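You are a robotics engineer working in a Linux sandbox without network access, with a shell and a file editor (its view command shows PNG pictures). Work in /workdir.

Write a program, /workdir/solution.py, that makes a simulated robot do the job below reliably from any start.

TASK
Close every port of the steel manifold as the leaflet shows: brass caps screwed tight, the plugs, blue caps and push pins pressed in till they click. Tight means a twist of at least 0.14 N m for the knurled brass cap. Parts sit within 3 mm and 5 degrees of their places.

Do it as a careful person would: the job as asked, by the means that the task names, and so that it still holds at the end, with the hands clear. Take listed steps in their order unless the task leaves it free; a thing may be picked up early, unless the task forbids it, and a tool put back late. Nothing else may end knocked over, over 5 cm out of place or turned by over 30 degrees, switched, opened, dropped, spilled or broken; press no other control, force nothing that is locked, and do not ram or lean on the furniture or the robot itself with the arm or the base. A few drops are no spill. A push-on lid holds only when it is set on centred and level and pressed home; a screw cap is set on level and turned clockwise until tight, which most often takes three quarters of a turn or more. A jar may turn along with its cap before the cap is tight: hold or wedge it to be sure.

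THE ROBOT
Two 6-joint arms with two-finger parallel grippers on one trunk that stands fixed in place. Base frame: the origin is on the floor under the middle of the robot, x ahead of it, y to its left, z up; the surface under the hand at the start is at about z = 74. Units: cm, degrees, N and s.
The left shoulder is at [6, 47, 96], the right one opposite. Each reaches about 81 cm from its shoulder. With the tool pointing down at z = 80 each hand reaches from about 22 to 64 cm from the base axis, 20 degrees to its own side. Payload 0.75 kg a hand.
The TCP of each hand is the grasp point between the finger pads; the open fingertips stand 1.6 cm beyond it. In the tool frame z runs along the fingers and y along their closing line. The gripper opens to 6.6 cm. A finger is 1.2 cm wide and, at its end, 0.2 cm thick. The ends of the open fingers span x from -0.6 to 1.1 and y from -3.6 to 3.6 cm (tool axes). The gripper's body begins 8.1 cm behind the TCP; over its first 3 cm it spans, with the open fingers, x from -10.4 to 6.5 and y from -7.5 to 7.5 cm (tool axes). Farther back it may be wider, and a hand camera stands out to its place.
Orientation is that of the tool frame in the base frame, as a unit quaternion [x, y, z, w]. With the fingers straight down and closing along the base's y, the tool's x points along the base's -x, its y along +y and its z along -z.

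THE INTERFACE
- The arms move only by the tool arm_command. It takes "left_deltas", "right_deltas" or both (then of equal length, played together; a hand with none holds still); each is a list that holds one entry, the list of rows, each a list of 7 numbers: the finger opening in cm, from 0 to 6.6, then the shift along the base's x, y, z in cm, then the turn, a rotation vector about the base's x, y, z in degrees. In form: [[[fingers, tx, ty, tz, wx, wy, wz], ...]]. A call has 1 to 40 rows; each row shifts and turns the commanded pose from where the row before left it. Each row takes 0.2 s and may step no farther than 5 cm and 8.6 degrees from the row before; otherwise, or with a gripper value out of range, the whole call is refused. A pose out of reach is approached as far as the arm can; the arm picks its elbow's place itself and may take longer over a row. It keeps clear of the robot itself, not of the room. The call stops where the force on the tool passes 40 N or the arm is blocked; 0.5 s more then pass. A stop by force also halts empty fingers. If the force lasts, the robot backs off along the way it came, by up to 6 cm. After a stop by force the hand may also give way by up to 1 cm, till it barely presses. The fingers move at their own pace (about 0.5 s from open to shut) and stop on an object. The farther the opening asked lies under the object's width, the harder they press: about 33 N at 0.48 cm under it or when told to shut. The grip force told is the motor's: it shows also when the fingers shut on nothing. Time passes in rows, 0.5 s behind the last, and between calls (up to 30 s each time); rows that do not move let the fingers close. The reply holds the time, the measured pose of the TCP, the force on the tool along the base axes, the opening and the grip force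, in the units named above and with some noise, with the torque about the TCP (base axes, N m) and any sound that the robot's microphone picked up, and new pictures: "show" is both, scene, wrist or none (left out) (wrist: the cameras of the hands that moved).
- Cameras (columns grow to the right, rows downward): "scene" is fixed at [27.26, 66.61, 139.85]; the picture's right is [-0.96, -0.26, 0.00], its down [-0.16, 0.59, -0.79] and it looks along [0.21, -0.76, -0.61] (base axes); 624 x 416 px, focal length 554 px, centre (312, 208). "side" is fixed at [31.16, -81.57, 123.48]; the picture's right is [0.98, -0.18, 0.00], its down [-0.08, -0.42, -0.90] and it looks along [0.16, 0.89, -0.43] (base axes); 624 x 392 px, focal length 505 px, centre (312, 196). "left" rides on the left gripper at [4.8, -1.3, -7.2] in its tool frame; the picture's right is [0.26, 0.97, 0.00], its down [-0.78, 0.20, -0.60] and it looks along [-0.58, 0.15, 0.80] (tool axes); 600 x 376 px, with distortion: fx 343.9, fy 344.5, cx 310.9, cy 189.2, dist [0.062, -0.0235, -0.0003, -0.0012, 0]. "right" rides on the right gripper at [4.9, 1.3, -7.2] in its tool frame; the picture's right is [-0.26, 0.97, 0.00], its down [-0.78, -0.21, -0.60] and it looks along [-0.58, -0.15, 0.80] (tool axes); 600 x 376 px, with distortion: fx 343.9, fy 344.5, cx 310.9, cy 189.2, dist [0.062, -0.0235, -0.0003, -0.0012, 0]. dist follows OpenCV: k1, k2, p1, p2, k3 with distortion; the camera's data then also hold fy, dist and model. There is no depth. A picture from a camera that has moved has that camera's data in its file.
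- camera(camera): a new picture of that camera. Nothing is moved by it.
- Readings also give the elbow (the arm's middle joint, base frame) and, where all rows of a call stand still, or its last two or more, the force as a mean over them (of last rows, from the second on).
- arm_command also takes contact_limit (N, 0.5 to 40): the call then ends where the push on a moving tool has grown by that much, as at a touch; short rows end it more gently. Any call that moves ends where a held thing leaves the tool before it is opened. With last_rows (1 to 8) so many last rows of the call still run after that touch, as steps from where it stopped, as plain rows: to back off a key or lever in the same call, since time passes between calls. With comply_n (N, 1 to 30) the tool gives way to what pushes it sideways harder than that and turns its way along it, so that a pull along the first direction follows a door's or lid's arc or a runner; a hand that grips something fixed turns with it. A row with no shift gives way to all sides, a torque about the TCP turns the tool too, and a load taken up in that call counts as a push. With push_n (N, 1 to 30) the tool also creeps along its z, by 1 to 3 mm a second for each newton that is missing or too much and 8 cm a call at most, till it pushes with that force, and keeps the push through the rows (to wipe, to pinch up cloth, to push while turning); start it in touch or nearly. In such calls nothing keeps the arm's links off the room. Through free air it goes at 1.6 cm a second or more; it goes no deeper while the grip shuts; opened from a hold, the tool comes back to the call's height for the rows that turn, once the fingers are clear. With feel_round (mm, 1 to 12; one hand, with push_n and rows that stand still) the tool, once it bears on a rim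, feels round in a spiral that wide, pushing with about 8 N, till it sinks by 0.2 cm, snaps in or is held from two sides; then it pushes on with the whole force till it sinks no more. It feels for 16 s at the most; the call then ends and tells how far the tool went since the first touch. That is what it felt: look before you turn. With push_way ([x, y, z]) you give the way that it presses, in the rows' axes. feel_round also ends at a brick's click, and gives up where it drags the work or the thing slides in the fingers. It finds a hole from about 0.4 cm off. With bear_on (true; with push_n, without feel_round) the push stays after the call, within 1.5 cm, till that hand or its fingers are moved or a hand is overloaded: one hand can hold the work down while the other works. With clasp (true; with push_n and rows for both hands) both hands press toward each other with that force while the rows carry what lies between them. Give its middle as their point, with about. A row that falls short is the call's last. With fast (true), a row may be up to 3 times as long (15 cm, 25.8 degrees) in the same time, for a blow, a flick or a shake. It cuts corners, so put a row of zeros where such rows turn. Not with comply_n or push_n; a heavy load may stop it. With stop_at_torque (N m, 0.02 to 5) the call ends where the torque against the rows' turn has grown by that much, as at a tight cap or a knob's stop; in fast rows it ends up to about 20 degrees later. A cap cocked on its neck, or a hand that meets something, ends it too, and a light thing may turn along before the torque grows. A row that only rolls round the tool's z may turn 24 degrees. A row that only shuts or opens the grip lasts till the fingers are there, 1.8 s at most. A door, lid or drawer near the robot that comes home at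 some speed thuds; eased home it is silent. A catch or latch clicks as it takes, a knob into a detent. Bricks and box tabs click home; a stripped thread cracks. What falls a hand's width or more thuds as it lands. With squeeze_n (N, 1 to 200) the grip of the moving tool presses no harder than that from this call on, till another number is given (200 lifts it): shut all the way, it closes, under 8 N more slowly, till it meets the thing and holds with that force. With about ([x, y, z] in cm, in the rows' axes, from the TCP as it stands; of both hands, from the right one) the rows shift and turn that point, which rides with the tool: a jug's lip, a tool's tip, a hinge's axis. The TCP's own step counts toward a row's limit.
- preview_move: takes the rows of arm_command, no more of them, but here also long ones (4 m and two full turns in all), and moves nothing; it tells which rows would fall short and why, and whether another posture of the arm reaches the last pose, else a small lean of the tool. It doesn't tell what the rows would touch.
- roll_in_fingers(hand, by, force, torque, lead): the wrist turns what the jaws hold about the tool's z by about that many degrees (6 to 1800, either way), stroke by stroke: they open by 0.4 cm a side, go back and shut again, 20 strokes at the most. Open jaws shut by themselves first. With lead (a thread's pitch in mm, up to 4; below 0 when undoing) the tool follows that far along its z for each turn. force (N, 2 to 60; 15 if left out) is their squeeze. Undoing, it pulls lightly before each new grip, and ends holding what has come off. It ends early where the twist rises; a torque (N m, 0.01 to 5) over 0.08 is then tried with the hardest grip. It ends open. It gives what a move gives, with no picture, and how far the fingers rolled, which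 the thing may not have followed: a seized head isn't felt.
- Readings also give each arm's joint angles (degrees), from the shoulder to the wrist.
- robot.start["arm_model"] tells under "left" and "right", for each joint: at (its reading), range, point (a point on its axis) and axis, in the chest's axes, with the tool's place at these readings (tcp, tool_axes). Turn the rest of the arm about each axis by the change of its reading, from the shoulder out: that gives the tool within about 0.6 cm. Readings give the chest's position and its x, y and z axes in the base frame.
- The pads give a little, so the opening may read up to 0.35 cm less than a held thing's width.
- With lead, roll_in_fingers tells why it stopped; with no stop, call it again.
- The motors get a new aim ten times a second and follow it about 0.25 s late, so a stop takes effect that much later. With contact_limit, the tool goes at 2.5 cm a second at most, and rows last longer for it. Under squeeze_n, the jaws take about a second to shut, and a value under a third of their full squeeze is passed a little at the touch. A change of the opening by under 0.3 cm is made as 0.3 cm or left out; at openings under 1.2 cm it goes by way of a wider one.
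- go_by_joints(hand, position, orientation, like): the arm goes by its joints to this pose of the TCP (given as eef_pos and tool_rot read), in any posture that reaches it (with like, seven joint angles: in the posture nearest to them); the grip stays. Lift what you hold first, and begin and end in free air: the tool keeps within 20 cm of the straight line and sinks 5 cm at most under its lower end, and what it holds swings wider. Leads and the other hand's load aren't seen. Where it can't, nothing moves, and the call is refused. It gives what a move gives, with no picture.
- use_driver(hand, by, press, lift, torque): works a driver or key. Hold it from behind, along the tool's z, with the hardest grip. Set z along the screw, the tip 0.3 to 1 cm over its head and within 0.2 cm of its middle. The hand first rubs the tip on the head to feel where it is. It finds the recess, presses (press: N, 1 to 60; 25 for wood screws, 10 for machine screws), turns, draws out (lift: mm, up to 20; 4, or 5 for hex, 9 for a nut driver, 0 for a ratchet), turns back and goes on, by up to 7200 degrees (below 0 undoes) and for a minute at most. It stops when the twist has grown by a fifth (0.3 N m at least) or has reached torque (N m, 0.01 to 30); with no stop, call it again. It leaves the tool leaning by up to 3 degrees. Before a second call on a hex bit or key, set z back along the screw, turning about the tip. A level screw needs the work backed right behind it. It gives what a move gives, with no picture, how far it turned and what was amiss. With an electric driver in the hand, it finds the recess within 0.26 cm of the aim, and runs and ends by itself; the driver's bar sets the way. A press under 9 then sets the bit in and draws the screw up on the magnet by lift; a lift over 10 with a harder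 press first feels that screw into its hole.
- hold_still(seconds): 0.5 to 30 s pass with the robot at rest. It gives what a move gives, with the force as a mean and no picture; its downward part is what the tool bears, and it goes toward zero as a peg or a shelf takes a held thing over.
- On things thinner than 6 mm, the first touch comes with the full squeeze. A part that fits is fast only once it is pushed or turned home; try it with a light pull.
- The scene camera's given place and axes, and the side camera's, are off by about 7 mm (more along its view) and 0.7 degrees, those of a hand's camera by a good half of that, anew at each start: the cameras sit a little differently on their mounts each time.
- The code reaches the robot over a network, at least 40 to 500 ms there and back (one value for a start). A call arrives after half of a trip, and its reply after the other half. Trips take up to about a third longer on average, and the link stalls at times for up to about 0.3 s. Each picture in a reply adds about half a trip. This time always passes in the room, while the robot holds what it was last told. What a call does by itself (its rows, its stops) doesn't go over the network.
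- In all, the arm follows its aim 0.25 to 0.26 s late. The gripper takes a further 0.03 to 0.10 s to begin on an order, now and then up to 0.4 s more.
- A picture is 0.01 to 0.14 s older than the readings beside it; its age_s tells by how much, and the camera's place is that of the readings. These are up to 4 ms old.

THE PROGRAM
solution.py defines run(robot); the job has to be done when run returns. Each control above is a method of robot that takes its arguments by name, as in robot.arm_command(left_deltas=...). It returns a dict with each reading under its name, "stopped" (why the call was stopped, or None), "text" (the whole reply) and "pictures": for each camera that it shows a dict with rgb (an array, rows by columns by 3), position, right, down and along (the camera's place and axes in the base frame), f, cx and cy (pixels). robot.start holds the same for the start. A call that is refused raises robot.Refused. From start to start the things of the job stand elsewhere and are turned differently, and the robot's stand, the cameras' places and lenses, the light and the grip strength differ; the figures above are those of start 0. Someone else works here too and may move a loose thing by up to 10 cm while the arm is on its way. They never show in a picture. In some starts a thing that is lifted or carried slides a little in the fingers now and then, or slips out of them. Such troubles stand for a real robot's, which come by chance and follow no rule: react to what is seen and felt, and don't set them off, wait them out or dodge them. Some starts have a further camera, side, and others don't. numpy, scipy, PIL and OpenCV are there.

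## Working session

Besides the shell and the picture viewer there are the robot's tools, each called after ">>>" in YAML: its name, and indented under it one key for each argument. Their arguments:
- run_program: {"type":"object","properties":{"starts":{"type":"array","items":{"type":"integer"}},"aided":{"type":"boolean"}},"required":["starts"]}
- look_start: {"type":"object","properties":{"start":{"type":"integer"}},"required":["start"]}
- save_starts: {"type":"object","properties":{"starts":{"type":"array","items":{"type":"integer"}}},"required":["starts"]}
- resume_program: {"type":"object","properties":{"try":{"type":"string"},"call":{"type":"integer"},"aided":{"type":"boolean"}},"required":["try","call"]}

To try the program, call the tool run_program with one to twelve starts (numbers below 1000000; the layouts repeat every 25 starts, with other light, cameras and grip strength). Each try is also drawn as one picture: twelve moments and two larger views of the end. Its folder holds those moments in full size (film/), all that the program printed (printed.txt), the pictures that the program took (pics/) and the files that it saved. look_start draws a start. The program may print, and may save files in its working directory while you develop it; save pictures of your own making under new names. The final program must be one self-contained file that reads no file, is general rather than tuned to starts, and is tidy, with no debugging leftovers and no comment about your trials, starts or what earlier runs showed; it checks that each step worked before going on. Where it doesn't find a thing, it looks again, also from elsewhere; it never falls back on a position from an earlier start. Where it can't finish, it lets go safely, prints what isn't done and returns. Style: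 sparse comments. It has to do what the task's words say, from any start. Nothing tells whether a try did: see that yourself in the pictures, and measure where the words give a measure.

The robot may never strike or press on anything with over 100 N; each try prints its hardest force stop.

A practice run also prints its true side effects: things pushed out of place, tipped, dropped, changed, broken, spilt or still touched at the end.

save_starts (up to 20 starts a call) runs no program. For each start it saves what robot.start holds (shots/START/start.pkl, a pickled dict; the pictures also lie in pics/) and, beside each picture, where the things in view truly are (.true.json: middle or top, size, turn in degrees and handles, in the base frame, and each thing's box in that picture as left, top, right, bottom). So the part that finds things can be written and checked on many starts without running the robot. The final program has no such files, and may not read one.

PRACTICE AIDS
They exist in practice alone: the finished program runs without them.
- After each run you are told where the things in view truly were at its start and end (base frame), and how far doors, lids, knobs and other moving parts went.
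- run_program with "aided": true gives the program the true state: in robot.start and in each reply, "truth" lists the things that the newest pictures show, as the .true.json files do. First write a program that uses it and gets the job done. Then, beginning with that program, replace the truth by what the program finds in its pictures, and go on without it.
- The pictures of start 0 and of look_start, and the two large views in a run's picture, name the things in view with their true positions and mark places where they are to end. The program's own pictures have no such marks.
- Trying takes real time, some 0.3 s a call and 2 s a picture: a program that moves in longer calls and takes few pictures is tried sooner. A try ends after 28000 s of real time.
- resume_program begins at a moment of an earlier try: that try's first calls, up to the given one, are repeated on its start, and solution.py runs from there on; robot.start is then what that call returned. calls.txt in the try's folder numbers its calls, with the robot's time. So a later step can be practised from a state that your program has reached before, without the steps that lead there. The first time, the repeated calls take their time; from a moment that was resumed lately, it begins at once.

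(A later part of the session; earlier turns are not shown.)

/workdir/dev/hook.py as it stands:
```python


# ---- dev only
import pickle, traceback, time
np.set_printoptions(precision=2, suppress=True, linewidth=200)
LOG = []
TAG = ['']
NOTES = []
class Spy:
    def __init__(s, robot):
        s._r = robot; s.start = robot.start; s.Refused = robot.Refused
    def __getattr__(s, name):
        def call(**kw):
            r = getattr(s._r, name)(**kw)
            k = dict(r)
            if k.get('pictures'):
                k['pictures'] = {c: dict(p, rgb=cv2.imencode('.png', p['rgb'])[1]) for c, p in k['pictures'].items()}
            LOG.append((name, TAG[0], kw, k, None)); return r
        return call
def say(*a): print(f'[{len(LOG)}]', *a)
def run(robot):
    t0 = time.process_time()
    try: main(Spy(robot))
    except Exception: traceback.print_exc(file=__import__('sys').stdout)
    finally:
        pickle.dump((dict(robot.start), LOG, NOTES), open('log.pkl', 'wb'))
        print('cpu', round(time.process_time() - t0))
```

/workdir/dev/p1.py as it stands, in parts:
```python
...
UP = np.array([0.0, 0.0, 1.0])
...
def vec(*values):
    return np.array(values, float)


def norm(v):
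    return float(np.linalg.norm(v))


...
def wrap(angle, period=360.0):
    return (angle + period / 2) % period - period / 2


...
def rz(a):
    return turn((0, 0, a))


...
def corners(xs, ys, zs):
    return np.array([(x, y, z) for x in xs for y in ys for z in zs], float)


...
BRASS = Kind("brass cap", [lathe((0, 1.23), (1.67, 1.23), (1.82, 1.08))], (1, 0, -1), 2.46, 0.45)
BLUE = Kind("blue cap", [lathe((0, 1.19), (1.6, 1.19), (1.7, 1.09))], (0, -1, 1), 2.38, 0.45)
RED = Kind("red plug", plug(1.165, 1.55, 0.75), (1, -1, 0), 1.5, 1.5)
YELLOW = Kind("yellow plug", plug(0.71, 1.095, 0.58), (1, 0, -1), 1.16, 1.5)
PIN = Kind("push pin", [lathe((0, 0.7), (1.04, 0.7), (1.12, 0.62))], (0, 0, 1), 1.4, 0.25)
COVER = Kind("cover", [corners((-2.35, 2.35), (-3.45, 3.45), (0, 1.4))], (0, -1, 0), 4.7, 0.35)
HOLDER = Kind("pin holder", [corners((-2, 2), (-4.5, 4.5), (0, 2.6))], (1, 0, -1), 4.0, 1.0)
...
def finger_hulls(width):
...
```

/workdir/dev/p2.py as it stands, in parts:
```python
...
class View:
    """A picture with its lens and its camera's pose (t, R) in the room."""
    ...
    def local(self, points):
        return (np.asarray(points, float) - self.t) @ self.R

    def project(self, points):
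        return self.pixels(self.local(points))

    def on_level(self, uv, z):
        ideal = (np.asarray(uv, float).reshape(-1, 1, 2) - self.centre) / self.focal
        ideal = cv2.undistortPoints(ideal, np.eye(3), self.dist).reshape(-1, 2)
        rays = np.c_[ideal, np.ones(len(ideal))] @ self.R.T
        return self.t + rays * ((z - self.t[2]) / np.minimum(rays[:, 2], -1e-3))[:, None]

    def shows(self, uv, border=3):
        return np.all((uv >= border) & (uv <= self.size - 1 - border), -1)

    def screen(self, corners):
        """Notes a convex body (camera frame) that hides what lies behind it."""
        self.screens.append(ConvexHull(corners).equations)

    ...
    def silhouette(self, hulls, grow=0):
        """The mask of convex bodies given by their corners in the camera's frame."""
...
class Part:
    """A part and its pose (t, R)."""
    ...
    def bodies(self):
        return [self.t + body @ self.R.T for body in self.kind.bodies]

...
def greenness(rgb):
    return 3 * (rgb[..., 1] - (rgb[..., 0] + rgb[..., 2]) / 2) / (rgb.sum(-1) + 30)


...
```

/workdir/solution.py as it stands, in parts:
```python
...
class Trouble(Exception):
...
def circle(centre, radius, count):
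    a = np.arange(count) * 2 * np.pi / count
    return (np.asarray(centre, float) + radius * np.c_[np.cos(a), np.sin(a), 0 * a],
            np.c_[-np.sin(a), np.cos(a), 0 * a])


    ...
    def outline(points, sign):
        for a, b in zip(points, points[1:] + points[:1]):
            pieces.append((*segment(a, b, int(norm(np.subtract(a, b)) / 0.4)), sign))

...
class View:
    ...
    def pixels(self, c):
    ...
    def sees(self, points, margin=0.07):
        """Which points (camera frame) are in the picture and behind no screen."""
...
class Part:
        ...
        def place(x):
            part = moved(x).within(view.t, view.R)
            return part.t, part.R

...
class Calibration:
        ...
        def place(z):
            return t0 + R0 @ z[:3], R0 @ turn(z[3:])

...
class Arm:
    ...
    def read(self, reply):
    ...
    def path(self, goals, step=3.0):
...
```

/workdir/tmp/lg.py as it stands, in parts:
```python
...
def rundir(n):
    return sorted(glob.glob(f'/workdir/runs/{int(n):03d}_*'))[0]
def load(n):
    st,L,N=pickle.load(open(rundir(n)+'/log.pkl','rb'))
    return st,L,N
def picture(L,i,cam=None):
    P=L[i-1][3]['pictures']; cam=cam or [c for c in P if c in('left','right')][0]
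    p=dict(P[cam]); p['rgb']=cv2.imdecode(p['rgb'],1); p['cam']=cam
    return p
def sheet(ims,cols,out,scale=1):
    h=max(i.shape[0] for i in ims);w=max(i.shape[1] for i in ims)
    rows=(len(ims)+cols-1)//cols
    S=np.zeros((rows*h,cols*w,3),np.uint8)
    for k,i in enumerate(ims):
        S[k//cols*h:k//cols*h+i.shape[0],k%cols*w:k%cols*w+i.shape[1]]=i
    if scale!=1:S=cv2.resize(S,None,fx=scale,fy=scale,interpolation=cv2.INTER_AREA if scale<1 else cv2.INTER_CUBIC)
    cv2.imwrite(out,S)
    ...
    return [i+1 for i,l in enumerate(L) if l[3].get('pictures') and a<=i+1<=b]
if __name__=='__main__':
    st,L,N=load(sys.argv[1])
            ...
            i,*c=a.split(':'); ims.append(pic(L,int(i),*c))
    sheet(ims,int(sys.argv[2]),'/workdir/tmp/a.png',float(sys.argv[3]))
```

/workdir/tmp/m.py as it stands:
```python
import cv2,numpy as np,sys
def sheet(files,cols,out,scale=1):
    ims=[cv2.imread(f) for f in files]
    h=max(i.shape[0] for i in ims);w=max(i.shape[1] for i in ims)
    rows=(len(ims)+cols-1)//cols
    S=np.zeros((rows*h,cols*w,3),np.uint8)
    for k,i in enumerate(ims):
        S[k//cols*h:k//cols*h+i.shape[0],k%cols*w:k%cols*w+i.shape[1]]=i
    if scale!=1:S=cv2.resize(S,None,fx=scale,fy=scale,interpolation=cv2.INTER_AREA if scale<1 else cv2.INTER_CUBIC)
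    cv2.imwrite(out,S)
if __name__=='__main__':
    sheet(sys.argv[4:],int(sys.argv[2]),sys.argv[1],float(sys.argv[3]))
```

>>> run_program:
  starts: [1,2,3,4,5,10,11,18]

```text
start 1: the program ran to its end; ended at 81 s after 50 calls; force stops 0; side effects: none; picture: runs/009_start1/film.png
truly, at the start (base frame, cm): valve face cover middle [50.7, 22.7, 74.7], turned -104.0 degrees; large port plug middle [72.1, -17.2, 75.3], turned -63.0 degrees; large port plug middle [64.3, -26.7, 75.3], turned -114.0 degrees; small port plug middle [50.6, -22.2, 75.3], turned -104.0 degrees; small port plug middle [56.8, -25.6, 75.3], turned -113.0 degrees; small port plug middle [56.0, -31.2, 75.3], turned -92.0 degrees; thread cap middle [41.9, -12.1, 74.8], turned -61.0 degrees; thread cap middle [48.1, -27.5, 74.8], turned -64.0 degrees; knurled brass cap middle [46.1, 14.4, 74.9], turned -109.0 degrees; knurled brass cap middle [44.1, 21.2, 74.9], turned -107.0 degrees; push pin middle [67.0, 12.2, 76.2], turned -92.0 degrees; push pin middle [66.8, 7.8, 76.2], turned -92.0 degrees; steel manifold middle [55.7, 1.0, 77.3], turned -90.0 degrees; push pin holder middle [66.9, 10.0, 75.3], turned -92.0 degrees
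truly, at the end (base frame, cm): valve face cover middle [50.7, 22.7, 74.7], turned -104.0 degrees; large port plug middle [72.1, -17.2, 75.3], turned -63.0 degrees; large port plug middle [64.3, -26.7, 75.3], turned -114.0 degrees; small port plug middle [50.6, -22.2, 75.3], turned -104.0 degrees; small port plug middle [56.8, -25.6, 75.3], turned -113.0 degrees; small port plug middle [56.0, -31.2, 75.3], turned -92.0 degrees; thread cap middle [41.9, -12.1, 74.8], turned -61.0 degrees; thread cap middle [48.1, -27.5, 74.8], turned -64.0 degrees; knurled brass cap middle [46.1, 14.4, 74.9], turned -109.0 degrees; knurled brass cap middle [44.1, 21.2, 74.9], turned -107.0 degrees; push pin middle [67.0, 12.2, 76.2], turned -92.0 degrees; push pin middle [66.8, 7.8, 76.2], turned -92.0 degrees; push pin holder middle [66.9, 10.0, 75.3], turned -92.0 degrees; steel manifold middle [55.7, 1.0, 77.3], turned -90.0 degrees
[30] manifold [56.25  1.82 78.55  0.77]
cpu 2

start 2: the program ran to its end; ended at 22 s after 15 calls; force stops 0; side effects: none; picture: runs/009_start2/film.png
truly, at the start (base frame, cm): valve face cover middle [54.1, 18.6, 74.7], turned -97.0 degrees; large port plug middle [68.3, -19.3, 75.3], turned -78.0 degrees; large port plug middle [62.4, -28.3, 75.3], turned -110.0 degrees; small port plug middle [56.0, -15.3, 75.3], turned -120.0 degrees; small port plug middle [67.6, -13.0, 75.3], turned -90.0 degrees; small port plug middle [46.9, -30.1, 75.3], turned -109.0 degrees; thread cap middle [49.0, -14.4, 74.8], turned -109.0 degrees; thread cap middle [61.0, -20.4, 74.8], turned -78.0 degrees; knurled brass cap middle [38.3, 16.2, 74.9], turned -83.0 degrees; knurled brass cap middle [49.0, 27.7, 74.9], turned -121.0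 degrees; push pin middle [64.2, 27.7, 76.2], turned -89.0 degrees; push pin middle [64.3, 23.3, 76.2], turned -89.0 degrees; steel manifold middle [55.7, 1.0, 77.3], turned -90.0 degrees
truly, at the end (base frame, cm): valve face cover middle [54.1, 18.6, 74.7], turned -97.0 degrees; large port plug middle [68.3, -19.3, 75.3], turned -78.0 degrees; large port plug middle [62.4, -28.3, 75.3], turned -110.0 degrees; small port plug middle [67.6, -13.0, 75.3], turned -90.0 degrees; small port plug middle [46.9, -30.1, 75.3], turned -109.0 degrees; thread cap middle [49.0, -14.4, 74.8], turned -109.0 degrees; thread cap middle [61.0, -20.4, 74.8], turned -78.0 degrees; knurled brass cap middle [38.3, 16.2, 74.9], turned -83.0 degrees; knurled brass cap middle [49.0, 27.7, 74.9], turned -121.0 degrees; push pin middle [64.2, 27.7, 76.2], turned -89.0 degrees; push pin middle [64.3, 23.3, 76.2], turned -89.0 degrees; steel manifold middle [55.7, 1.0, 77.3], turned -90.0 degrees; leaflet middle [81.1, 6.0, 87.3], turned -91.0 degrees; push pin holder middle [64.2, 25.5, 75.3], turned -89.0 degrees; lid middle [87.7, -35.0, 89.3], turned -80.0 degrees; penetrating oil can middle [87.7, -35.0, 82.1], turned -80.0 degrees
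Traceback (most recent call last):
  File "solution.py", line 852, in run
    try: main(Spy(robot))
         ~~~~^^^^^^^^^^^^
  File "solution.py", line 822, in main
    survey_manifold(robot, arms, cal)
    ~~~~~~~~~~~~~~~^^^^^^^^^^^^^^^^^^
  File "solution.py", line 706, in survey_manifold
    assert cal.observe(arm, view, (14, 10, 6, 4, 3, 2), guess)
           ~~~~~~~~~~~^^^^^^^^^^^^^^^^^^^^^^^^^^^^^^^^^^^^^^^^
AssertionError
cpu 1

start 3: the program ran to its end; ended at 29 s after 19 calls; force stops 0; side effects: none; picture: runs/009_start3/film.png
truly, at the start (base frame, cm): valve face cover middle [51.8, 22.6, 74.7], turned -89.0 degrees; large port plug middle [65.9, -19.1, 75.3], turned -84.0 degrees; large port plug middle [63.8, -26.7, 75.3], turned -103.0 degrees; small port plug middle [43.4, -11.9, 75.3], turned -103.0 degrees; small port plug middle [58.2, -22.1, 75.3], turned -64.0 degrees; small port plug middle [58.4, -16.5, 75.3], turned -106.0 degrees; thread cap middle [42.6, -6.2, 74.8], turned -80.0 degrees; thread cap middle [46.4, -19.3, 74.8], turned -99.0 degrees; knurled brass cap middle [37.9, 11.7, 74.9], turned -65.0 degrees; knurled brass cap middle [44.4, 20.0, 74.9], turned -79.0 degrees; push pin middle [66.2, 28.8, 76.2], turned -108.0 degrees; push pin middle [64.8, 24.7, 76.2], turned -108.0 degrees; steel manifold middle [55.7, 1.0, 77.3], turned -90.0 degrees; push pin holder middle [65.5, 26.7, 75.3], turned -108.0 degrees
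truly, at the end (base frame, cm): valve face cover middle [51.8, 22.6, 74.7], turned -89.0 degrees; large port plug middle [65.9, -19.1, 75.3], turned -84.0 degrees; large port plug middle [63.8, -26.7, 75.3], turned -103.0 degrees; small port plug middle [43.4, -11.9, 75.3], turned -103.0 degrees; small port plug middle [58.2, -22.1, 75.3], turned -64.0 degrees; small port plug middle [58.4, -16.5, 75.3], turned -106.0 degrees; thread cap middle [42.6, -6.2, 74.8], turned -80.0 degrees; thread cap middle [46.4, -19.3, 74.8], turned -99.0 degrees; knurled brass cap middle [37.9, 11.7, 74.9], turned -65.0 degrees; knurled brass cap middle [44.4, 20.0, 74.9], turned -79.0 degrees; push pin middle [66.2, 28.8, 76.2], turned -108.0 degrees; push pin middle [64.8, 24.7, 76.2], turned -108.0 degrees; steel manifold middle [55.7, 1.0, 77.3], turned -90.0 degrees; push pin holder middle [65.5, 26.7, 75.3], turned -108.0 degrees; leaflet middle [80.6, -1.2, 87.3], turned -88.0 degrees
Traceback (most recent call last):
  File "solution.py", line 852, in run
    try: main(Spy(robot))
         ~~~~^^^^^^^^^^^^
  File "solution.py", line 822, in main
    survey_manifold(robot, arms, cal)
    ~~~~~~~~~~~~~~~^^^^^^^^^^^^^^^^^^
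  File "solution.py", line 706, in survey_manifold
    assert cal.observe(arm, view, (14, 10, 6, 4, 3, 2), guess)
           ~~~~~~~~~~~^^^^^^^^^^^^^^^^^^^^^^^^^^^^^^^^^^^^^^^^
AssertionError
cpu 2

start 4: the program ran to its end; ended at 86 s after 50 calls; force stops 0; side effects: none; picture: runs/009_start4/film.png
truly, at the start (base frame, cm): valve face cover middle [56.1, 19.8, 74.7], turned -101.0 degrees; large port plug middle [66.8, -17.9, 75.3], turned -107.0 degrees; large port plug middle [65.8, -26.9, 75.3], turned -118.0 degrees; small port plug middle [44.8, -9.9, 75.3], turned -91.0 degrees; small port plug middle [46.0, -22.4, 75.3], turned -77.0 degrees; small port plug middle [52.2, -18.1, 75.3], turned -107.0 degrees; thread cap middle [39.7, -18.5, 74.8], turned -104.0 degrees; thread cap middle [38.3, -23.4, 74.8], turned -99.0 degrees; knurled brass cap middle [37.9, 12.0, 74.9], turned -91.0 degrees; knurled brass cap middle [50.1, 27.6, 74.9], turned -72.0 degrees; push pin middle [65.1, 23.7, 76.2], turned -114.0 degrees; push pin middle [63.3, 19.7, 76.2], turned -114.0 degrees; steel manifold middle [55.7, 1.0, 77.3], turned -90.0 degrees; push pin holder middle [64.2, 21.7, 75.3], turned -114.0 degrees
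truly, at the end (base frame, cm): valve face cover middle [56.1, 19.8, 74.7], turned -101.0 degrees; large port plug middle [66.8, -17.9, 75.3], turned -107.0 degrees; large port plug middle [65.8, -26.9, 75.3], turned -118.0 degrees; small port plug middle [44.8, -9.9, 75.3], turned -91.0 degrees; small port plug middle [46.0, -22.4, 75.3], turned -77.0 degrees; small port plug middle [52.2, -18.1, 75.3], turned -107.0 degrees; thread cap middle [39.7, -18.5, 74.8], turned -104.0 degrees; thread cap middle [38.3, -23.4, 74.8], turned -99.0 degrees; knurled brass cap middle [37.9, 12.0, 74.9], turned -91.0 degrees; knurled brass cap middle [50.1, 27.6, 74.9], turned -72.0 degrees; push pin middle [65.1, 23.7, 76.2], turned -114.0 degrees; push pin middle [63.3, 19.7, 76.2], turned -114.0 degrees; push pin holder middle [64.2, 21.7, 75.3], turned -114.0 degrees; steel manifold middle [55.7, 1.0, 77.3], turned -90.0 degrees; lid middle [87.7, -35.0, 89.3], turned -80.0 degrees
[30] manifold [56.23  0.26 78.54 -0.75]
cpu 2

start 5: the program ran to its end; ended at 74 s after 50 calls; force stops 0; side effects: none; picture: runs/009_start5/film.png
truly, at the start (base frame, cm): valve face cover middle [55.8, 24.7, 74.7], turned -88.0 degrees; large port plug middle [63.2, -14.4, 75.3], turned -77.0 degrees; large port plug middle [62.8, -29.3, 75.3], turned -94.0 degrees; small port plug middle [53.6, -17.0, 75.3], turned -68.0 degrees; small port plug middle [42.7, -24.9, 75.3], turned -128.0 degrees; small port plug middle [55.1, -31.4, 75.3], turned -100.0 degrees; thread cap middle [45.2, -9.2, 74.8], turned -71.0 degrees; thread cap middle [49.7, -29.6, 74.8], turned -90.0 degrees; knurled brass cap middle [44.3, 21.1, 74.9], turned -114.0 degrees; knurled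 brass cap middle [48.6, 26.6, 74.9], turned -54.0 degrees; push pin middle [71.5, 26.4, 76.2], turned -89.0 degrees; push pin middle [71.6, 22.0, 76.2], turned -89.0 degrees; steel manifold middle [55.7, 1.0, 77.3], turned -90.0 degrees
truly, at the end (base frame, cm): valve face cover middle [55.8, 24.7, 74.7], turned -88.0 degrees; large port plug middle [63.2, -14.4, 75.3], turned -77.0 degrees; large port plug middle [62.8, -29.3, 75.3], turned -94.0 degrees; small port plug middle [53.6, -17.0, 75.3], turned -68.0 degrees; small port plug middle [42.7, -24.9, 75.3], turned -128.0 degrees; small port plug middle [55.1, -31.4, 75.3], turned -100.0 degrees; thread cap middle [45.2, -9.2, 74.8], turned -71.0 degrees; thread cap middle [49.7, -29.6, 74.8], turned -90.0 degrees; knurled brass cap middle [44.3, 21.1, 74.9], turned -114.0 degrees; knurled brass cap middle [48.6, 26.6, 74.9], turned -54.0 degrees; push pin middle [71.5, 26.4, 76.2], turned -89.0 degrees; push pin middle [71.6, 22.0, 76.2], turned -89.0 degrees; push pin holder middle [71.5, 24.2, 75.3], turned -89.0 degrees; steel manifold middle [55.7, 1.0, 77.3], turned -90.0 degrees; lid middle [87.7, -35.0, 89.3], turned -80.0 degrees
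[30] manifold [55.49  0.82 78.45 -0.14]
cpu 2

start 10: the program ran to its end; ended at 75 s after 50 calls; force stops 0; side effects: none; picture: runs/009_start10/film.png
truly, at the start (base frame, cm): valve face cover middle [52.9, 11.8, 74.7], turned -54.0 degrees; large port plug middle [68.8, -27.3, 75.3], turned -66.0 degrees; large port plug middle [61.6, -27.8, 75.3], turned -75.0 degrees; small port plug middle [69.2, -16.6, 75.3], turned -123.0 degrees; small port plug middle [64.0, -37.8, 75.3], turned -91.0 degrees; small port plug middle [55.2, -42.3, 75.3], turned -58.0 degrees; thread cap middle [37.7, -24.6, 74.8], turned -61.0 degrees; thread cap middle [47.2, -31.2, 74.8], turned -60.0 degrees; knurled brass cap middle [38.5, -1.5, 74.9], turned -114.0 degrees; knurled brass cap middle [55.3, 21.1, 74.9], turned -112.0 degrees; push pin middle [65.1, 19.1, 76.2], turned -72.0 degrees; push pin middle [66.5, 15.0, 76.2], turned -72.0 degrees; steel manifold middle [55.7, -9.0, 77.3], turned -90.0 degrees; push pin holder middle [65.8, 17.1, 75.3], turned -72.0 degrees
truly, at the end (base frame, cm): valve face cover middle [52.9, 11.8, 74.7], turned -54.0 degrees; large port plug middle [68.8, -27.3, 75.3], turned -66.0 degrees; large port plug middle [61.6, -27.8, 75.3], turned -75.0 degrees; small port plug middle [69.2, -16.6, 75.3], turned -123.0 degrees; small port plug middle [64.0, -37.8, 75.3], turned -91.0 degrees; small port plug middle [55.2, -42.3, 75.3], turned -58.0 degrees; thread cap middle [37.7, -24.6, 74.8], turned -61.0 degrees; thread cap middle [47.2, -31.2, 74.8], turned -60.0 degrees; knurled brass cap middle [38.5, -1.5, 74.9], turned -114.0 degrees; knurled brass cap middle [55.3, 21.1, 74.9], turned -112.0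 degrees; push pin middle [65.1, 19.1, 76.2], turned -72.0 degrees; push pin middle [66.5, 15.0, 76.2], turned -72.0 degrees; steel manifold middle [55.7, -9.0, 77.3], turned -90.0 degrees; push pin holder middle [65.8, 17.1, 75.3], turned -72.0 degrees
[30] manifold [55.73 -9.19 78.46 -0.01]
cpu 2

start 11: the program ran to its end; ended at 76 s after 50 calls; force stops 0; side effects: none; picture: runs/009_start11/film.png
truly, at the start (base frame, cm): valve face cover middle [50.6, 20.2, 74.7], turned -114.0 degrees; large port plug middle [66.3, -5.8, 75.3], turned -98.0 degrees; large port plug middle [73.7, -23.7, 75.3], turned -76.0 degrees; small port plug middle [45.9, -8.3, 75.3], turned -83.0 degrees; small port plug middle [59.8, -21.5, 75.3], turned -72.0 degrees; small port plug middle [49.8, -20.4, 75.3], turned -112.0 degrees; thread cap middle [35.9, -13.4, 74.8], turned -126.0 degrees; thread cap middle [62.0, -29.8, 74.8], turned -107.0 degrees; knurled brass cap middle [46.2, 11.4, 74.9], turned -93.0 degrees; knurled brass cap middle [48.2, 28.4, 74.9], turned -88.0 degrees; push pin middle [65.2, 28.1, 76.2], turned -106.0 degrees; push pin middle [64.0, 23.9, 76.2], turned -106.0 degrees; steel manifold middle [55.7, 1.0, 77.3], turned -90.0 degrees; push pin holder middle [64.6, 26.0, 75.3], turned -106.0 degrees
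truly, at the end (base frame, cm): valve face cover middle [50.6, 20.2, 74.7], turned -114.0 degrees; large port plug middle [66.3, -5.8, 75.3], turned -98.0 degrees; large port plug middle [73.7, -23.7, 75.3], turned -76.0 degrees; small port plug middle [45.9, -8.3, 75.3], turned -83.0 degrees; small port plug middle [59.8, -21.5, 75.3], turned -72.0 degrees; small port plug middle [49.8, -20.4, 75.3], turned -112.0 degrees; thread cap middle [35.9, -13.4, 74.8], turned -126.0 degrees; thread cap middle [62.0, -29.8, 74.8], turned -107.0 degrees; knurled brass cap middle [46.2, 11.4, 74.9], turned -93.0 degrees; knurled brass cap middle [48.2, 28.4, 74.9], turned -88.0 degrees; push pin middle [65.2, 28.1, 76.2], turned -106.0 degrees; push pin middle [64.0, 23.9, 76.2], turned -106.0 degrees; push pin holder middle [64.6, 26.0, 75.3], turned -106.0 degrees; steel manifold middle [55.7, 1.0, 77.3], turned -90.0 degrees; lid middle [87.7, -35.0, 89.3], turned -80.0 degrees
[30] manifold [55.55  0.78 78.42 -0.  ]
cpu 2

start 18: the program ran to its end; ended at 77 s after 50 calls; force stops 0; side effects: none; picture: runs/009_start18/film.png
truly, at the start (base frame, cm): valve face cover middle [54.9, 22.7, 74.7], turned -115.0 degrees; large port plug middle [68.8, -10.3, 75.3], turned -96.0 degrees; large port plug middle [67.8, -23.8, 75.3], turned -64.0 degrees; small port plug middle [52.8, -17.5, 75.3], turned -71.0 degrees; small port plug middle [67.9, -15.9, 75.3], turned -103.0 degrees; small port plug middle [57.8, -17.6, 75.3], turned -118.0 degrees; thread cap middle [42.9, -18.7, 74.8], turned -80.0 degrees; thread cap middle [38.3, -25.1, 74.8], turned -114.0 degrees; knurled brass cap middle [38.5, 14.3, 74.9], turned -86.0 degrees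; knurled brass cap middle [44.8, 16.8, 74.9], turned -62.0 degrees; push pin middle [69.1, 27.5, 76.2], turned -109.0 degrees; push pin middle [67.7, 23.4, 76.2], turned -109.0 degrees; steel manifold middle [55.7, 1.0, 77.3], turned -90.0 degrees
truly, at the end (base frame, cm): valve face cover middle [54.9, 22.7, 74.7], turned -115.0 degrees; large port plug middle [68.8, -10.3, 75.3], turned -96.0 degrees; large port plug middle [67.8, -23.8, 75.3], turned -64.0 degrees; small port plug middle [52.8, -17.5, 75.3], turned -71.0 degrees; small port plug middle [67.9, -15.9, 75.3], turned -103.0 degrees; small port plug middle [57.8, -17.6, 75.3], turned -118.0 degrees; thread cap middle [42.9, -18.7, 74.8], turned -80.0 degrees; thread cap middle [38.3, -25.1, 74.8], turned -114.0 degrees; knurled brass cap middle [38.5, 14.3, 74.9], turned -86.0 degrees; knurled brass cap middle [44.8, 16.8, 74.9], turned -62.0 degrees; push pin middle [69.1, 27.5, 76.2], turned -109.0 degrees; push pin middle [67.7, 23.4, 76.2], turned -109.0 degrees; push pin holder middle [68.4, 25.4, 75.3], turned -109.0 degrees; steel manifold middle [55.7, 1.0, 77.3], turned -90.0 degrees; lid middle [87.7, -35.0, 89.3], turned -80.0 degrees
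[30] manifold [55.45  1.02 78.48  0.13]
cpu 2
```

```bash
cd /workdir; sed -i "s|return sorted(glob.glob(f'/workdir/runs/{int(n):03d}_\*'))\[0\]|n,*s=str(n).split('_'); return sorted(glob.glob(f'/workdir/runs/{int(n):03d}_start'+(s[0] if s else '*')))[0]|" tmp/lg.py
cat >> dev/hook.py <<'E'
try: SOURCE = open(__file__).read()
except Exception: SOURCE = ''
E
cat > tmp/rp.py <<'E'
"""python3 tmp/rp.py RUN [from to cols scale]: replays solution.py on a log and draws the fits made between two calls."""
import sys; sys.path.insert(0,'/workdir/tmp')
from lg import *
import lg,os
st,L,N=load(sys.argv[1])
lo,hi=(int(sys.argv[2]),int(sys.argv[3])) if len(sys.argv)>3 else (0,-1)
G={'__name__':'sol'};exec(compile(open(os.environ.get('SOL','/workdir/solution.py')).read(),'solution.py','exec'),G)
class End(BaseException):pass
class Fake:
    class Refused(Exception):pass
    def __init__(s):s.start=st;s.i=0
    def __getattr__(s,name):
        def call(**kw):
            if s.i>=len(L) or 0<hi<=s.i:raise End
            n,tag,k,r,_=L[s.i];s.i+=1
            if n!=name or set(k)!=set(kw):print('DIVERGED at',s.i,n,name,set(k)^set(kw));raise End
            r=dict(r)
            if r.get('pictures'):r['pictures']={c:dict(p,rgb=cv2.imdecode(p['rgb'],1)) for c,p in r['pictures'].items()}
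            return r
        return call
F=Fake();ims=[]
Fit=G['Fit'];init=Fit.__init__
def spy(self,view,image,outline,place,cov,reaches,start=None,*a,**k):
    init(self,view,image,outline,place,cov,reaches,start,*a,**k)
    if lo<=F.i<=hi:
        im=cv2.resize(view.rgb.astype(np.uint8)[:,:,::-1],None,fx=2,fy=2,interpolation=cv2.INTER_CUBIC);U=[]
        for x,col in((np.zeros(len(self.x)) if start is None else start,(255,128,0)),(self.x,(255,0,255))):
            P=outline(x)[0];t,R=place(x);P=t+P@R.T
            for u,s in zip(view.pixels(P),view.sees(P)):
                if s:cv2.circle(im,tuple(np.rint(u*2+.5).astype(int).tolist()),1+(x is self.x),col,-1);U.append(u)
        if os.environ.get('CROP') and U:
            c=(np.mean(U,0)*2).astype(int);r=int(os.environ['CROP']);im=np.pad(im,((r,r),(r,r),(0,0)))[c[1]:c[1]+2*r,c[0]:c[0]+2*r]
        im=np.ascontiguousarray(im[::-1,::-1]);cv2.putText(im,f'{F.i} h{self.hits} s{self.share:.2f}',(4,30),0,1,(0,0,255),2);ims.append(im)
Fit.__init__=spy
try:G['main'](G['Spy'](F))
except End:pass
except Exception:
    import traceback;traceback.print_exc()
if ims:sheet(ims[-int(os.environ.get('LAST',24)):],int(sys.argv[4]),'/workdir/tmp/a.png',float(sys.argv[5]))
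E
python3 tmp/rp.py 9_2 11 15 3 .5 2>&1 | tail -1; cp tmp/a.png tmp/b.png;  LAST=3 python3 tmp/rp.py 9_3 15 19 3 .5 2>&1 | tail -1; python3 tmp/m.py tmp/a.png 1 1 tmp/b.png tmp/a.png
```

```text
AssertionError
AssertionError
```

View /workdir/tmp/a.png

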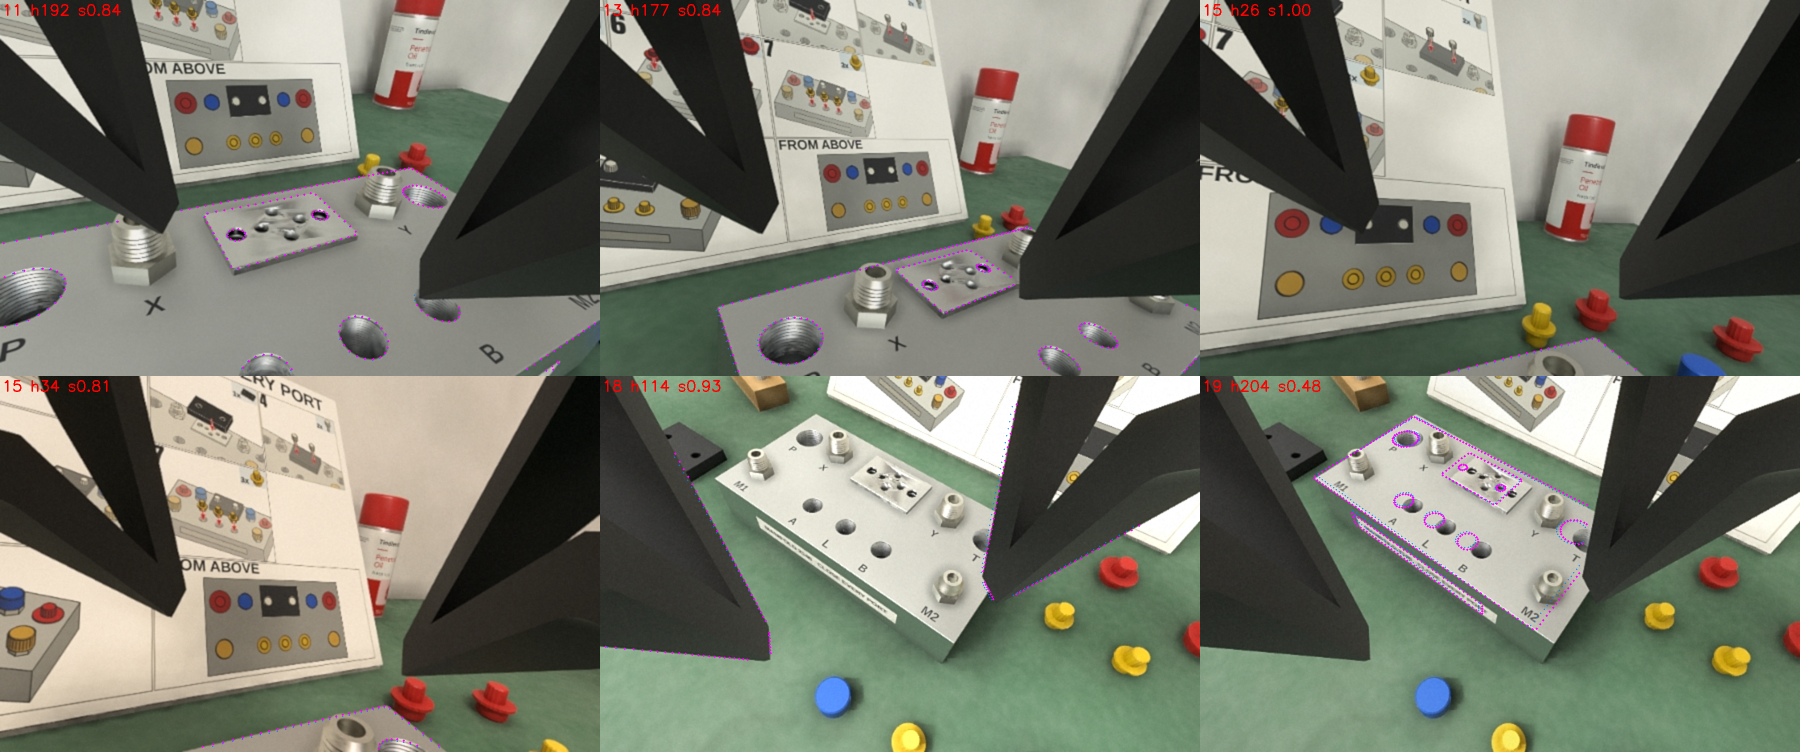

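```bash
cd /workdir; cat > tmp/sv.py <<'E'
import sys; sys.path.insert(0,'/workdir/tmp')
from lg import *
import json
exec(open('/workdir/dev/p1.py').read());exec(open('/workdir/dev/p2.py').read())
np.set_printoptions(precision=2,suppress=True,linewidth=200)
KN={'knurled brass cap':BRASS,'thread cap':BLUE,'large port plug':RED,'small port plug':YELLOW,'push pin':PIN,'valve face cover':COVER,'push pin holder':HOLDER}
def truth(s):
    th={}
    for f in glob.glob(f'/workdir/shots/{s%25}/pics/*.true.json'):
        for t in json.load(open(f))['things']: th[(t['name'],tuple(t['centre']))]=t
    man=[vec(*t['centre'][:2],78.5) for t in th.values() if t['name']=='steel manifold'][0]
    parts=[Part(KN[t['name']],(*t['centre'][:2],76.6 if t['name']=='push pin' else 74),rz(t['yaw']+90)) for t in th.values() if t['name'] in KN]
    if not any(p.kind is HOLDER for p in parts):
        P=[p for p in parts if p.kind is PIN];parts.append(Part(HOLDER,(P[0].t+P[1].t)/2-2.6*UP,P[0].R))
    return man,parts
def views(s,run=9):
    st,L,N=load(f'{run}_{s}');man,parts=truth(s)
    for hand,i,t,R,(mt,mR),pose,w,mount in N:
        v=View(picture(L,i));v.t,v.R=man+mR.T@(t-mt),mR.T@R
        f=[(h-mount[0])@mount[1] for h in finger_hulls(w)];v.hidden=v.silhouette(f,4)
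        for h in f:v.screen(h)
        yield i,v,man,parts
if __name__=='__main__':
  for s in(1,4,5,10,11,18):
    acc={}
    for i,v,man,parts in views(s):
        hsv=cv2.cvtColor(v.rgb/255,cv2.COLOR_RGB2HSV);hsv[...,0]=wrap(hsv[...,0]-120)+120
        box=v.silhouette([v.local(man+corners((-6.25,6.25),(-12,12),(-4.5,2)))])
        g=greenness(v.rgb);mat=(g>.1)&~v.hidden
        hsv[...,2]/=np.median(hsv[...,2][mat])
        acc.setdefault('mat',[]).append(hsv[mat][::50]);acc.setdefault('finger',[]).append(hsv[cv2.erode(v.hidden.astype(np.uint8),np.ones((25,25)))>0][::50])
        for p in parts:
            if not v.sees(v.local(p.t[None])).all():continue
            m=cv2.erode(v.silhouette([v.local(b) for b in p.bodies()]).astype(np.uint8),np.ones((7,7)))>0
            acc.setdefault(p.kind.name,[]).append(hsv[m&~v.hidden&~box])
    for k,a in sorted(acc.items()):
        a=np.concatenate(a);q=np.percentile(a,[8,50,92],axis=0)
        if len(a):print(s,f'{k:12s}','h',q[:,0].round(0),'s',q[:,1],'v',q[:,2])
E
python3 tmp/sv.py | sort -k2,3 -s
```

```text
1 blue cap     h [219. 221. 221.] s [0.7  0.73 0.8 ] v [1.03 1.75 1.85]
4 blue cap     h [221. 222. 222.] s [0.69 0.73 0.75] v [1.17 1.77 1.83]
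5 blue cap     h [216. 218. 221.] s [0.58 0.68 0.77] v [0.92 1.61 1.9 ]
10 blue cap     h [220. 221. 221.] s [0.7  0.72 0.76] v [1.17 1.75 1.78]
11 blue cap     h [220. 221. 221.] s [0.7  0.74 0.8 ] v [1.24 1.73 1.82]
18 blue cap     h [219. 220. 221.] s [0.62 0.7  0.75] v [1.15 1.66 1.74]
1 brass cap    h [42. 43. 59.] s [0.62 0.71 0.73] v [0.54 1.17 1.4 ]
4 brass cap    h [40. 41. 51.] s [0.64 0.71 0.73] v [0.7  1.35 1.63]
5 brass cap    h [42. 43. 56.] s [0.6  0.71 0.72] v [0.64 1.24 1.39]
10 brass cap    h [41. 43. 59.] s [0.62 0.71 0.74] v [0.54 1.34 1.63]
11 brass cap    h [41. 42. 59.] s [0.61 0.71 0.73] v [0.54 1.25 1.49]
18 brass cap    h [41. 42. 57.] s [0.6  0.72 0.74] v [0.59 1.23 1.55]
1 cover        h [120. 160. 180.] s [0.01 0.03 0.06] v [0.32 0.54 0.59]
4 cover        h [-60.   0. 150.] s [0.01 0.03 0.05] v [0.29 0.5  0.54]
5 cover        h [ 60.  90. 120.] s [0.01 0.03 0.05] v [0.31 0.49 0.53]
10 cover        h [  0. 180. 210.] s [0.02 0.04 0.06] v [0.26 0.5  0.53]
11 cover        h [180. 210. 240.] s [0.02 0.03 0.05] v [0.32 0.51 0.58]
18 cover        h [20. 30. 90.] s [0.01 0.03 0.04] v [0.32 0.52 0.56]
1 finger       h [  0.  90. 131.] s [0.02 0.07 0.15] v [0.24 0.35 0.96]
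4 finger       h [  0.  40. 120.] s [0.02 0.06 0.12] v [0.25 0.36 0.98]
5 finger       h [ 60.  90. 140.] s [0.03 0.07 0.12] v [0.27 0.36 0.92]
10 finger       h [ 20.  75. 133.] s [0.02 0.07 0.15] v [0.25 0.35 0.97]
11 finger       h [  0.  90. 180.] s [0.   0.04 0.1 ] v [0.27 0.37 0.98]
18 finger       h [20. 45. 84.] s [0.04 0.08 0.12] v [0.28 0.36 0.51]
1 mat          h [123. 129. 133.] s [0.2  0.23 0.26] v [0.8  1.   1.13]
4 mat          h [120. 126. 132.] s [0.17 0.2  0.23] v [0.81 1.   1.11]
5 mat          h [122. 128. 136.] s [0.19 0.22 0.26] v [0.83 1.   1.12]
10 mat          h [117. 126. 136.] s [0.19 0.22 0.25] v [0.82 1.   1.12]
11 mat          h [128. 133. 136.] s [0.2  0.23 0.26] v [0.8 1.  1.1]
18 mat          h [116. 122. 126.] s [0.18 0.2  0.23] v [0.81 1.   1.11]
1 pin holder   h [35. 37. 47.] s [0.11 0.46 0.53] v [0.63 1.26 1.5 ]
4 pin holder   h [32. 33. 34.] s [0.16 0.48 0.55] v [0.87 1.38 1.7 ]
5 pin holder   h [35. 37. 41.] s [0.21 0.48 0.55] v [0.83 1.23 1.49]
10 pin holder   h [33. 36. 39.] s [0.18 0.47 0.55] v [0.82 1.27 1.7 ]
11 pin holder   h [34. 35. 39.] s [0.13 0.47 0.54] v [0.94 1.29 1.59]
18 pin holder   h [34. 35. 38.] s [0.17 0.49 0.56] v [0.94 1.32 1.6 ]
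1 push pin     h [44. 60. 78.] s [0.03 0.06 0.13] v [1.1  1.57 1.73]
4 push pin     h [30. 35. 60.] s [0.02 0.07 0.15] v [1.29 1.7  1.87]
5 push pin     h [ 45.  53. 180.] s [0.01 0.05 0.13] v [1.23 1.45 1.73]
10 push pin     h [ 0. 51. 70.] s [0.   0.05 0.17] v [1.26 1.53 1.94]
11 push pin     h [  0.  50. 160.] s [0.   0.03 0.09] v [1.31 1.69 1.8 ]
18 push pin     h [37. 43. 60.] s [0.02 0.06 0.14] v [1.28 1.53 1.92]
1 red plug     h [2. 3. 4.] s [0.75 0.8  0.87] v [1.01 1.39 1.67]
4 red plug     h [2. 3. 3.] s [0.74 0.79 0.86] v [1.09 1.46 1.81]
5 red plug     h [3. 3. 4.] s [0.71 0.76 0.84] v [0.98 1.33 1.61]
10 red plug     h [3. 3. 4.] s [0.75 0.79 0.86] v [1.16 1.5  1.81]
11 red plug     h [2. 3. 4.] s [0.72 0.78 0.85] v [0.83 1.29 1.67]
18 red plug     h [2. 3. 4.] s [0.74 0.79 0.85] v [1.06 1.38 1.68]
1 yellow plug  h [46. 47. 48.] s [0.81 0.87 0.97] v [1.33 1.75 2.07]
4 yellow plug  h [43. 46. 48.] s [0.66 0.82 0.95] v [1.05 1.66 2.09]
5 yellow plug  h [48. 51. 60.] s [0.49 0.78 0.92] v [1.23 1.56 1.89]
10 yellow plug  h [45. 46. 47.] s [0.83 0.89 0.97] v [1.39 1.66 2.06]
11 yellow plug  h [46. 48. 50.] s [0.67 0.84 0.95] v [1.07 1.65 1.99]
18 yellow plug  h [45. 47. 48.] s [0.79 0.87 0.94] v [1.34 1.61 2.11]
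```

```bash
cd /workdir; cat > dev/p3.py <<'E'

# ---------------------------------------------------------------- finding the parts

MAT_COLOUR = vec(0.385, 0.495, 0.40)


def colour_masks(view):
    """Where the picture has each kind's colour, with the mat as the standard of colour."""
    rgb = cv2.GaussianBlur(view.rgb, (0, 0), 0.6)
    mat = (greenness(rgb) > 0.07) & (rgb[..., 1] >= rgb.max(-1)) & (rgb[..., 2] > 0.55 * rgb[..., 1]) & ~view.hidden
    gains = MAT_COLOUR / np.median(rgb[mat], 0) if mat.mean() > 0.02 else vec(1, 1, 1) / 255
    hue, depth, bright = cv2.split(cv2.cvtColor((rgb * gains).astype(np.float32), cv2.COLOR_RGB2HSV))

    def near(middle, span):
        return np.abs(wrap(hue - middle)) < span

    gold = near(52, 22) & (depth > 0.57)
    masks = {RED: near(2, 16) & (depth > 0.5), BLUE: near(220, 25) & (depth > 0.4), BRASS: gold, YELLOW: gold,
             HOLDER: near(36, 16) & (depth > 0.3) & (depth < 0.64), COVER: (depth < 0.16) & (bright < 0.35),
             PIN: (depth < 0.2) & (bright > 0.48), None: near(128, 40) & (depth > 0.1)}
    return {kind: mask & ~view.hidden for kind, mask in masks.items()}


def middle_of(mask):
    moments = cv2.moments(mask.view(np.uint8), True)
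    return vec(moments["m10"], moments["m01"]) / max(moments["m00"], 1)


def match(view, blob, kind, R, table):
    """Lays a part with the turn R on the table so that it covers the blob; gives it and how well."""
    points = np.concatenate(kind.bodies) @ R.T
    low, high = points.min(0), points.max(0)
    level = table + (high[2] - low[2]) / 2
    aim = view.on_level(middle_of(blob), level)[0]
    part = Part(kind, aim - (low + high) / 2, R)
    for step in range(3):
        whole = view.silhouette([view.local(body) for body in part.bodies()])
        shape = whole & ~view.hidden
        if not shape.any():
            return part, 0.0
        if step < 2:
            part.t += aim - view.on_level(middle_of(shape), level)[0]
    rim = cv2.convexHull(view.project(np.concatenate(part.bodies())).astype(np.float32))[:, 0]
    in_view = min(1.0, shape.sum() / whole.sum() + 0.25, view.shows(rim, -2).mean() + 0.25)
    return part, in_view * (shape & blob).sum() / (shape | blob).sum()


def detect(view, table):
    """The loose parts that stand in a picture, each with a score."""
    masks, found = colour_masks(view), []
    for kinds in ((RED,), (BLUE,), (BRASS, YELLOW), (COVER,), (HOLDER,)):
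        mask = masks[kinds[0]].view(np.uint8)
        if kinds[0].radius > 3:
            mask = cv2.morphologyEx(mask, cv2.MORPH_OPEN, np.ones((5, 5), np.uint8))
        count, labels, stats, middles = cv2.connectedComponentsWithStats(mask)
        for k in range(1, count):
            spot = view.on_level(middles[k], table + kinds[0].height / 2)[0]
            distance = norm(spot - view.t)
            size = np.sqrt(stats[k, cv2.CC_STAT_AREA]) * distance / view.focal[0] / kinds[0].radius
            if distance > 55 or not 0.8 < size < 3.2 or not view.sees(view.local(spot[None]), 0)[0]:
                continue
            blob = labels == k
            ring = (cv2.dilate(blob.view(np.uint8), np.ones((11, 11), np.uint8)) > 0) & ~blob & ~view.hidden
            if masks[None][ring].mean() < 0.15:
                continue
            yaws = range(0, 180, 10) if kinds[0].radius > 3 else (0,)
            part, score = max((match(view, blob, kind, rz(yaw), table) for kind in kinds for yaw in yaws),
                              key=lambda pair: pair[1])
            if score > 0.5:
                found.append((part, score))
    return found

E
cat > tmp/dt.py <<'E'
from sv import *
import time
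exec(open('/workdir/dev/p3.py').read())
for s in(1,4,5,10,11,18):
    best={};false=[];t0=time.time()
    for i,v,man,parts in views(s):
        v.screen(v.local(man+corners((-6.1,6.1),(-11.85,11.85),(-4.5,-.15))))
        for p,sc in detect(v,74):
            d=[norm(q.t-p.t) if q.kind is p.kind else 99 for q in parts];k=int(np.argmin(d))
            if d[k]>1.5:false.append((i,p.kind.name,p.t[:2].round(0).tolist(),round(float(sc),2)))
            else:best.setdefault(k,[]).append(f'{sc:.2f}/{d[k]:.1f}')
    print(s,round(time.time()-t0,1),'FALSE',false)
    print('   ',' | '.join(q.kind.name[:3]+' '+' '.join(sorted(best.get(k,['NONE']))[::-1][:3]) for k,q in enumerate(parts) if q.kind is not PIN))
E
cd tmp; python3 dt.py
```

```text
1 0.8 FALSE [(32, 'yellow plug', [44.0, 21.0], 0.79), (34, 'yellow plug', [46.0, 14.0], 0.8), (36, 'yellow plug', [46.0, 15.0], 0.76), (38, 'yellow plug', [46.0, 14.0], 0.87), (40, 'yellow plug', [44.0, 21.0], 0.87), (40, 'cover', [51.0, 65.0], 0.51)]
    cov 0.93/0.3 0.92/0.1 0.91/0.2 | red 0.93/0.1 0.50/0.3 | red 0.95/0.1 0.93/0.1 0.90/0.3 | yel 0.99/0.2 0.92/0.4 0.92/0.2 | yel 0.97/0.1 0.96/0.1 0.92/0.1 | yel 0.98/0.1 0.94/0.1 0.88/0.2 | blu 0.96/0.2 0.96/0.2 0.58/0.2 | blu 0.97/0.1 0.96/0.1 0.77/0.2 | bra 0.82/0.1 | bra 0.78/0.2 | pin 0.79/0.1
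4 0.9 FALSE [(32, 'yellow plug', [50.0, 28.0], 0.78), (32, 'cover', [34.0, 64.0], 0.5), (34, 'yellow plug', [38.0, 12.0], 0.81), (36, 'yellow plug', [38.0, 12.0], 0.81), (36, 'yellow plug', [50.0, 27.0], 0.81), (40, 'yellow plug', [50.0, 28.0], 0.86)]
    cov 0.97/0.1 0.94/0.2 0.94/0.2 | red 0.94/0.1 0.93/0.1 0.88/0.0 | red 0.93/0.2 0.88/0.1 0.52/0.2 | yel 0.90/0.1 0.88/0.1 0.88/0.0 | yel 0.94/0.1 0.91/0.1 0.87/0.1 | yel 0.98/0.1 0.91/0.1 0.91/0.1 | blu 0.95/0.1 0.53/0.3 | blu 0.98/0.1 0.97/0.1 | bra NONE | bra 0.87/0.1 | pin 0.82/0.3 0.82/0.1 0.79/0.3
5 0.9 FALSE [(32, 'yellow plug', [48.0, 27.0], 0.76), (36, 'yellow plug', [44.0, 21.0], 0.75), (36, 'yellow plug', [48.0, 26.0], 0.63), (40, 'yellow plug', [44.0, 21.0], 0.87), (40, 'yellow plug', [49.0, 27.0], 0.9)]
    cov 0.95/0.1 0.91/0.1 0.89/0.2 | red 0.95/0.1 0.88/0.1 0.85/0.2 | red 0.94/0.2 0.91/0.2 0.88/0.1 | yel 0.95/0.2 0.82/0.1 0.73/0.3 | yel 0.82/0.1 0.66/0.3 0.51/0.4 | yel 0.99/0.1 0.72/0.2 0.68/0.2 | blu 0.97/0.1 0.97/0.1 0.95/0.1 | blu 0.97/0.1 0.94/0.1 | bra 0.76/0.1 | bra NONE | pin 0.79/0.2 0.71/0.4
10 0.8 FALSE [(32, 'yellow plug', [55.0, 21.0], 0.74), (34, 'yellow plug', [38.0, -1.0], 0.77), (34, 'yellow plug', [55.0, 21.0], 0.77), (36, 'yellow plug', [55.0, 21.0], 0.78), (38, 'yellow plug', [55.0, 21.0], 0.83)]
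    cov 0.93/0.2 0.92/0.2 0.90/0.2 | red 0.92/0.0 | red 0.96/0.0 0.95/0.1 0.92/0.1 | yel 0.94/0.0 | yel 0.96/0.0 0.92/0.1 0.84/0.2 | yel 0.95/0.1 0.89/0.3 0.70/0.2 | blu 0.97/0.1 0.95/0.0 | blu 0.98/0.1 0.98/0.0 | bra 0.79/0.1 | bra NONE | pin 0.82/0.2 0.80/0.2
11 0.9 FALSE [(34, 'yellow plug', [46.0, 11.0], 0.77), (38, 'yellow plug', [46.0, 11.0], 0.83), (40, 'yellow plug', [48.0, 28.0], 0.85)]
    cov 0.92/0.1 0.92/0.0 0.91/0.1 | red 0.91/0.1 0.91/0.0 | red 0.92/0.2 0.81/0.1 | yel 0.94/0.2 0.93/0.1 0.89/0.1 | yel 0.98/0.2 0.94/0.3 0.89/0.1 | yel 0.96/0.1 0.90/0.1 0.87/0.2 | blu 0.97/0.1 0.97/0.1 | blu 0.98/0.1 0.97/0.2 0.97/0.1 | bra 0.85/0.2 0.82/0.1 0.76/0.1 | bra 0.76/0.1 | pin 0.81/0.3 0.79/0.1 0.77/0.2
18 0.9 FALSE [(34, 'yellow plug', [45.0, 17.0], 0.75)]
    cov 0.91/0.1 0.90/0.1 0.90/0.0 | red 0.93/0.1 0.67/0.2 | red 0.94/0.1 0.91/0.1 0.88/0.1 | yel 0.97/0.1 0.87/0.1 0.87/0.1 | yel 0.94/0.1 0.82/0.1 | yel 0.97/0.1 0.84/0.2 0.82/0.0 | blu 0.98/0.0 0.97/0.1 0.84/0.1 | blu 0.96/0.0 0.96/0.0 | bra 0.75/0.2 0.74/0.2 | bra 0.82/0.1 0.73/0.1 | pin 0.80/0.3 0.79/0.3 0.67/0.5
```

```bash
cd /workdir/tmp; cat > dt2.py <<'E'
from sv import *
exec(open('/workdir/dev/p3.py').read())
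ims=[];S={BRASS:[],YELLOW:[]}
for s in(1,4,5,10,11,18):
    for i,v,man,parts in views(s):
        rgb=v.rgb;mat=(greenness(rgb)>.07)&(rgb[...,1]>=rgb.max(-1))&~v.hidden
        hsv=cv2.cvtColor((rgb*MAT_COLOUR/np.median(rgb[mat],0)).astype(np.float32),cv2.COLOR_RGB2HSV)
        g=colour_masks(v)[BRASS]
        for p in parts:
            if p.kind in S and v.sees(v.local(p.bodies()[-1]),.1).all() and v.sees(v.local(p.bodies()[0]),.1).all():
                m=v.silhouette([v.local(b) for b in p.bodies()],2)&g
                if m.sum()<80:continue
                a=hsv[m];b=a[a[:,2]>=np.median(a[:,2])]
                S[p.kind].append([*np.median(b,0),*np.median(a,0),np.percentile(a[:,2],15)/np.percentile(a[:,2],85)])
                c=v.project(p.t+UP).astype(int)
                if 30<c[0]<570 and 30<c[1]<346 and (p.kind is BRASS or i%4==0):ims.append(cv2.resize(rgb[c[1]-30:c[1]+30,c[0]-30:c[0]+30][::-1,::-1,::-1].astype(np.uint8),None,fx=2,fy=2,interpolation=2))
for k in S:print(k.name,len(S[k]),'\n',np.percentile(S[k],[0,5,50,95,100],axis=0))
sheet(ims[:48],12,'a.png')
E
python3 dt2.py
```

```text
brass cap 30 
 [[40.95  0.69  0.53 41.23  0.69  0.53  0.33]
 [41.09  0.69  0.57 41.58  0.69  0.56  0.34]
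 [42.15  0.71  0.64 42.66  0.71  0.64  0.4 ]
 [44.45  0.72  0.74 44.97  0.72  0.73  0.94]
 [45.18  0.73  0.78 45.79  0.72  0.78  0.95]]
yellow plug 67 
 [[46.34  0.62  0.69 44.95  0.67  0.64  0.48]
 [46.72  0.7   0.74 46.41  0.73  0.68  0.54]
 [47.78  0.82  0.89 47.65  0.82  0.79  0.66]
 [51.19  0.85  0.96 50.33  0.84  0.88  0.74]
 [51.73  0.85  0.97 51.18  0.86  0.9   0.84]]
```

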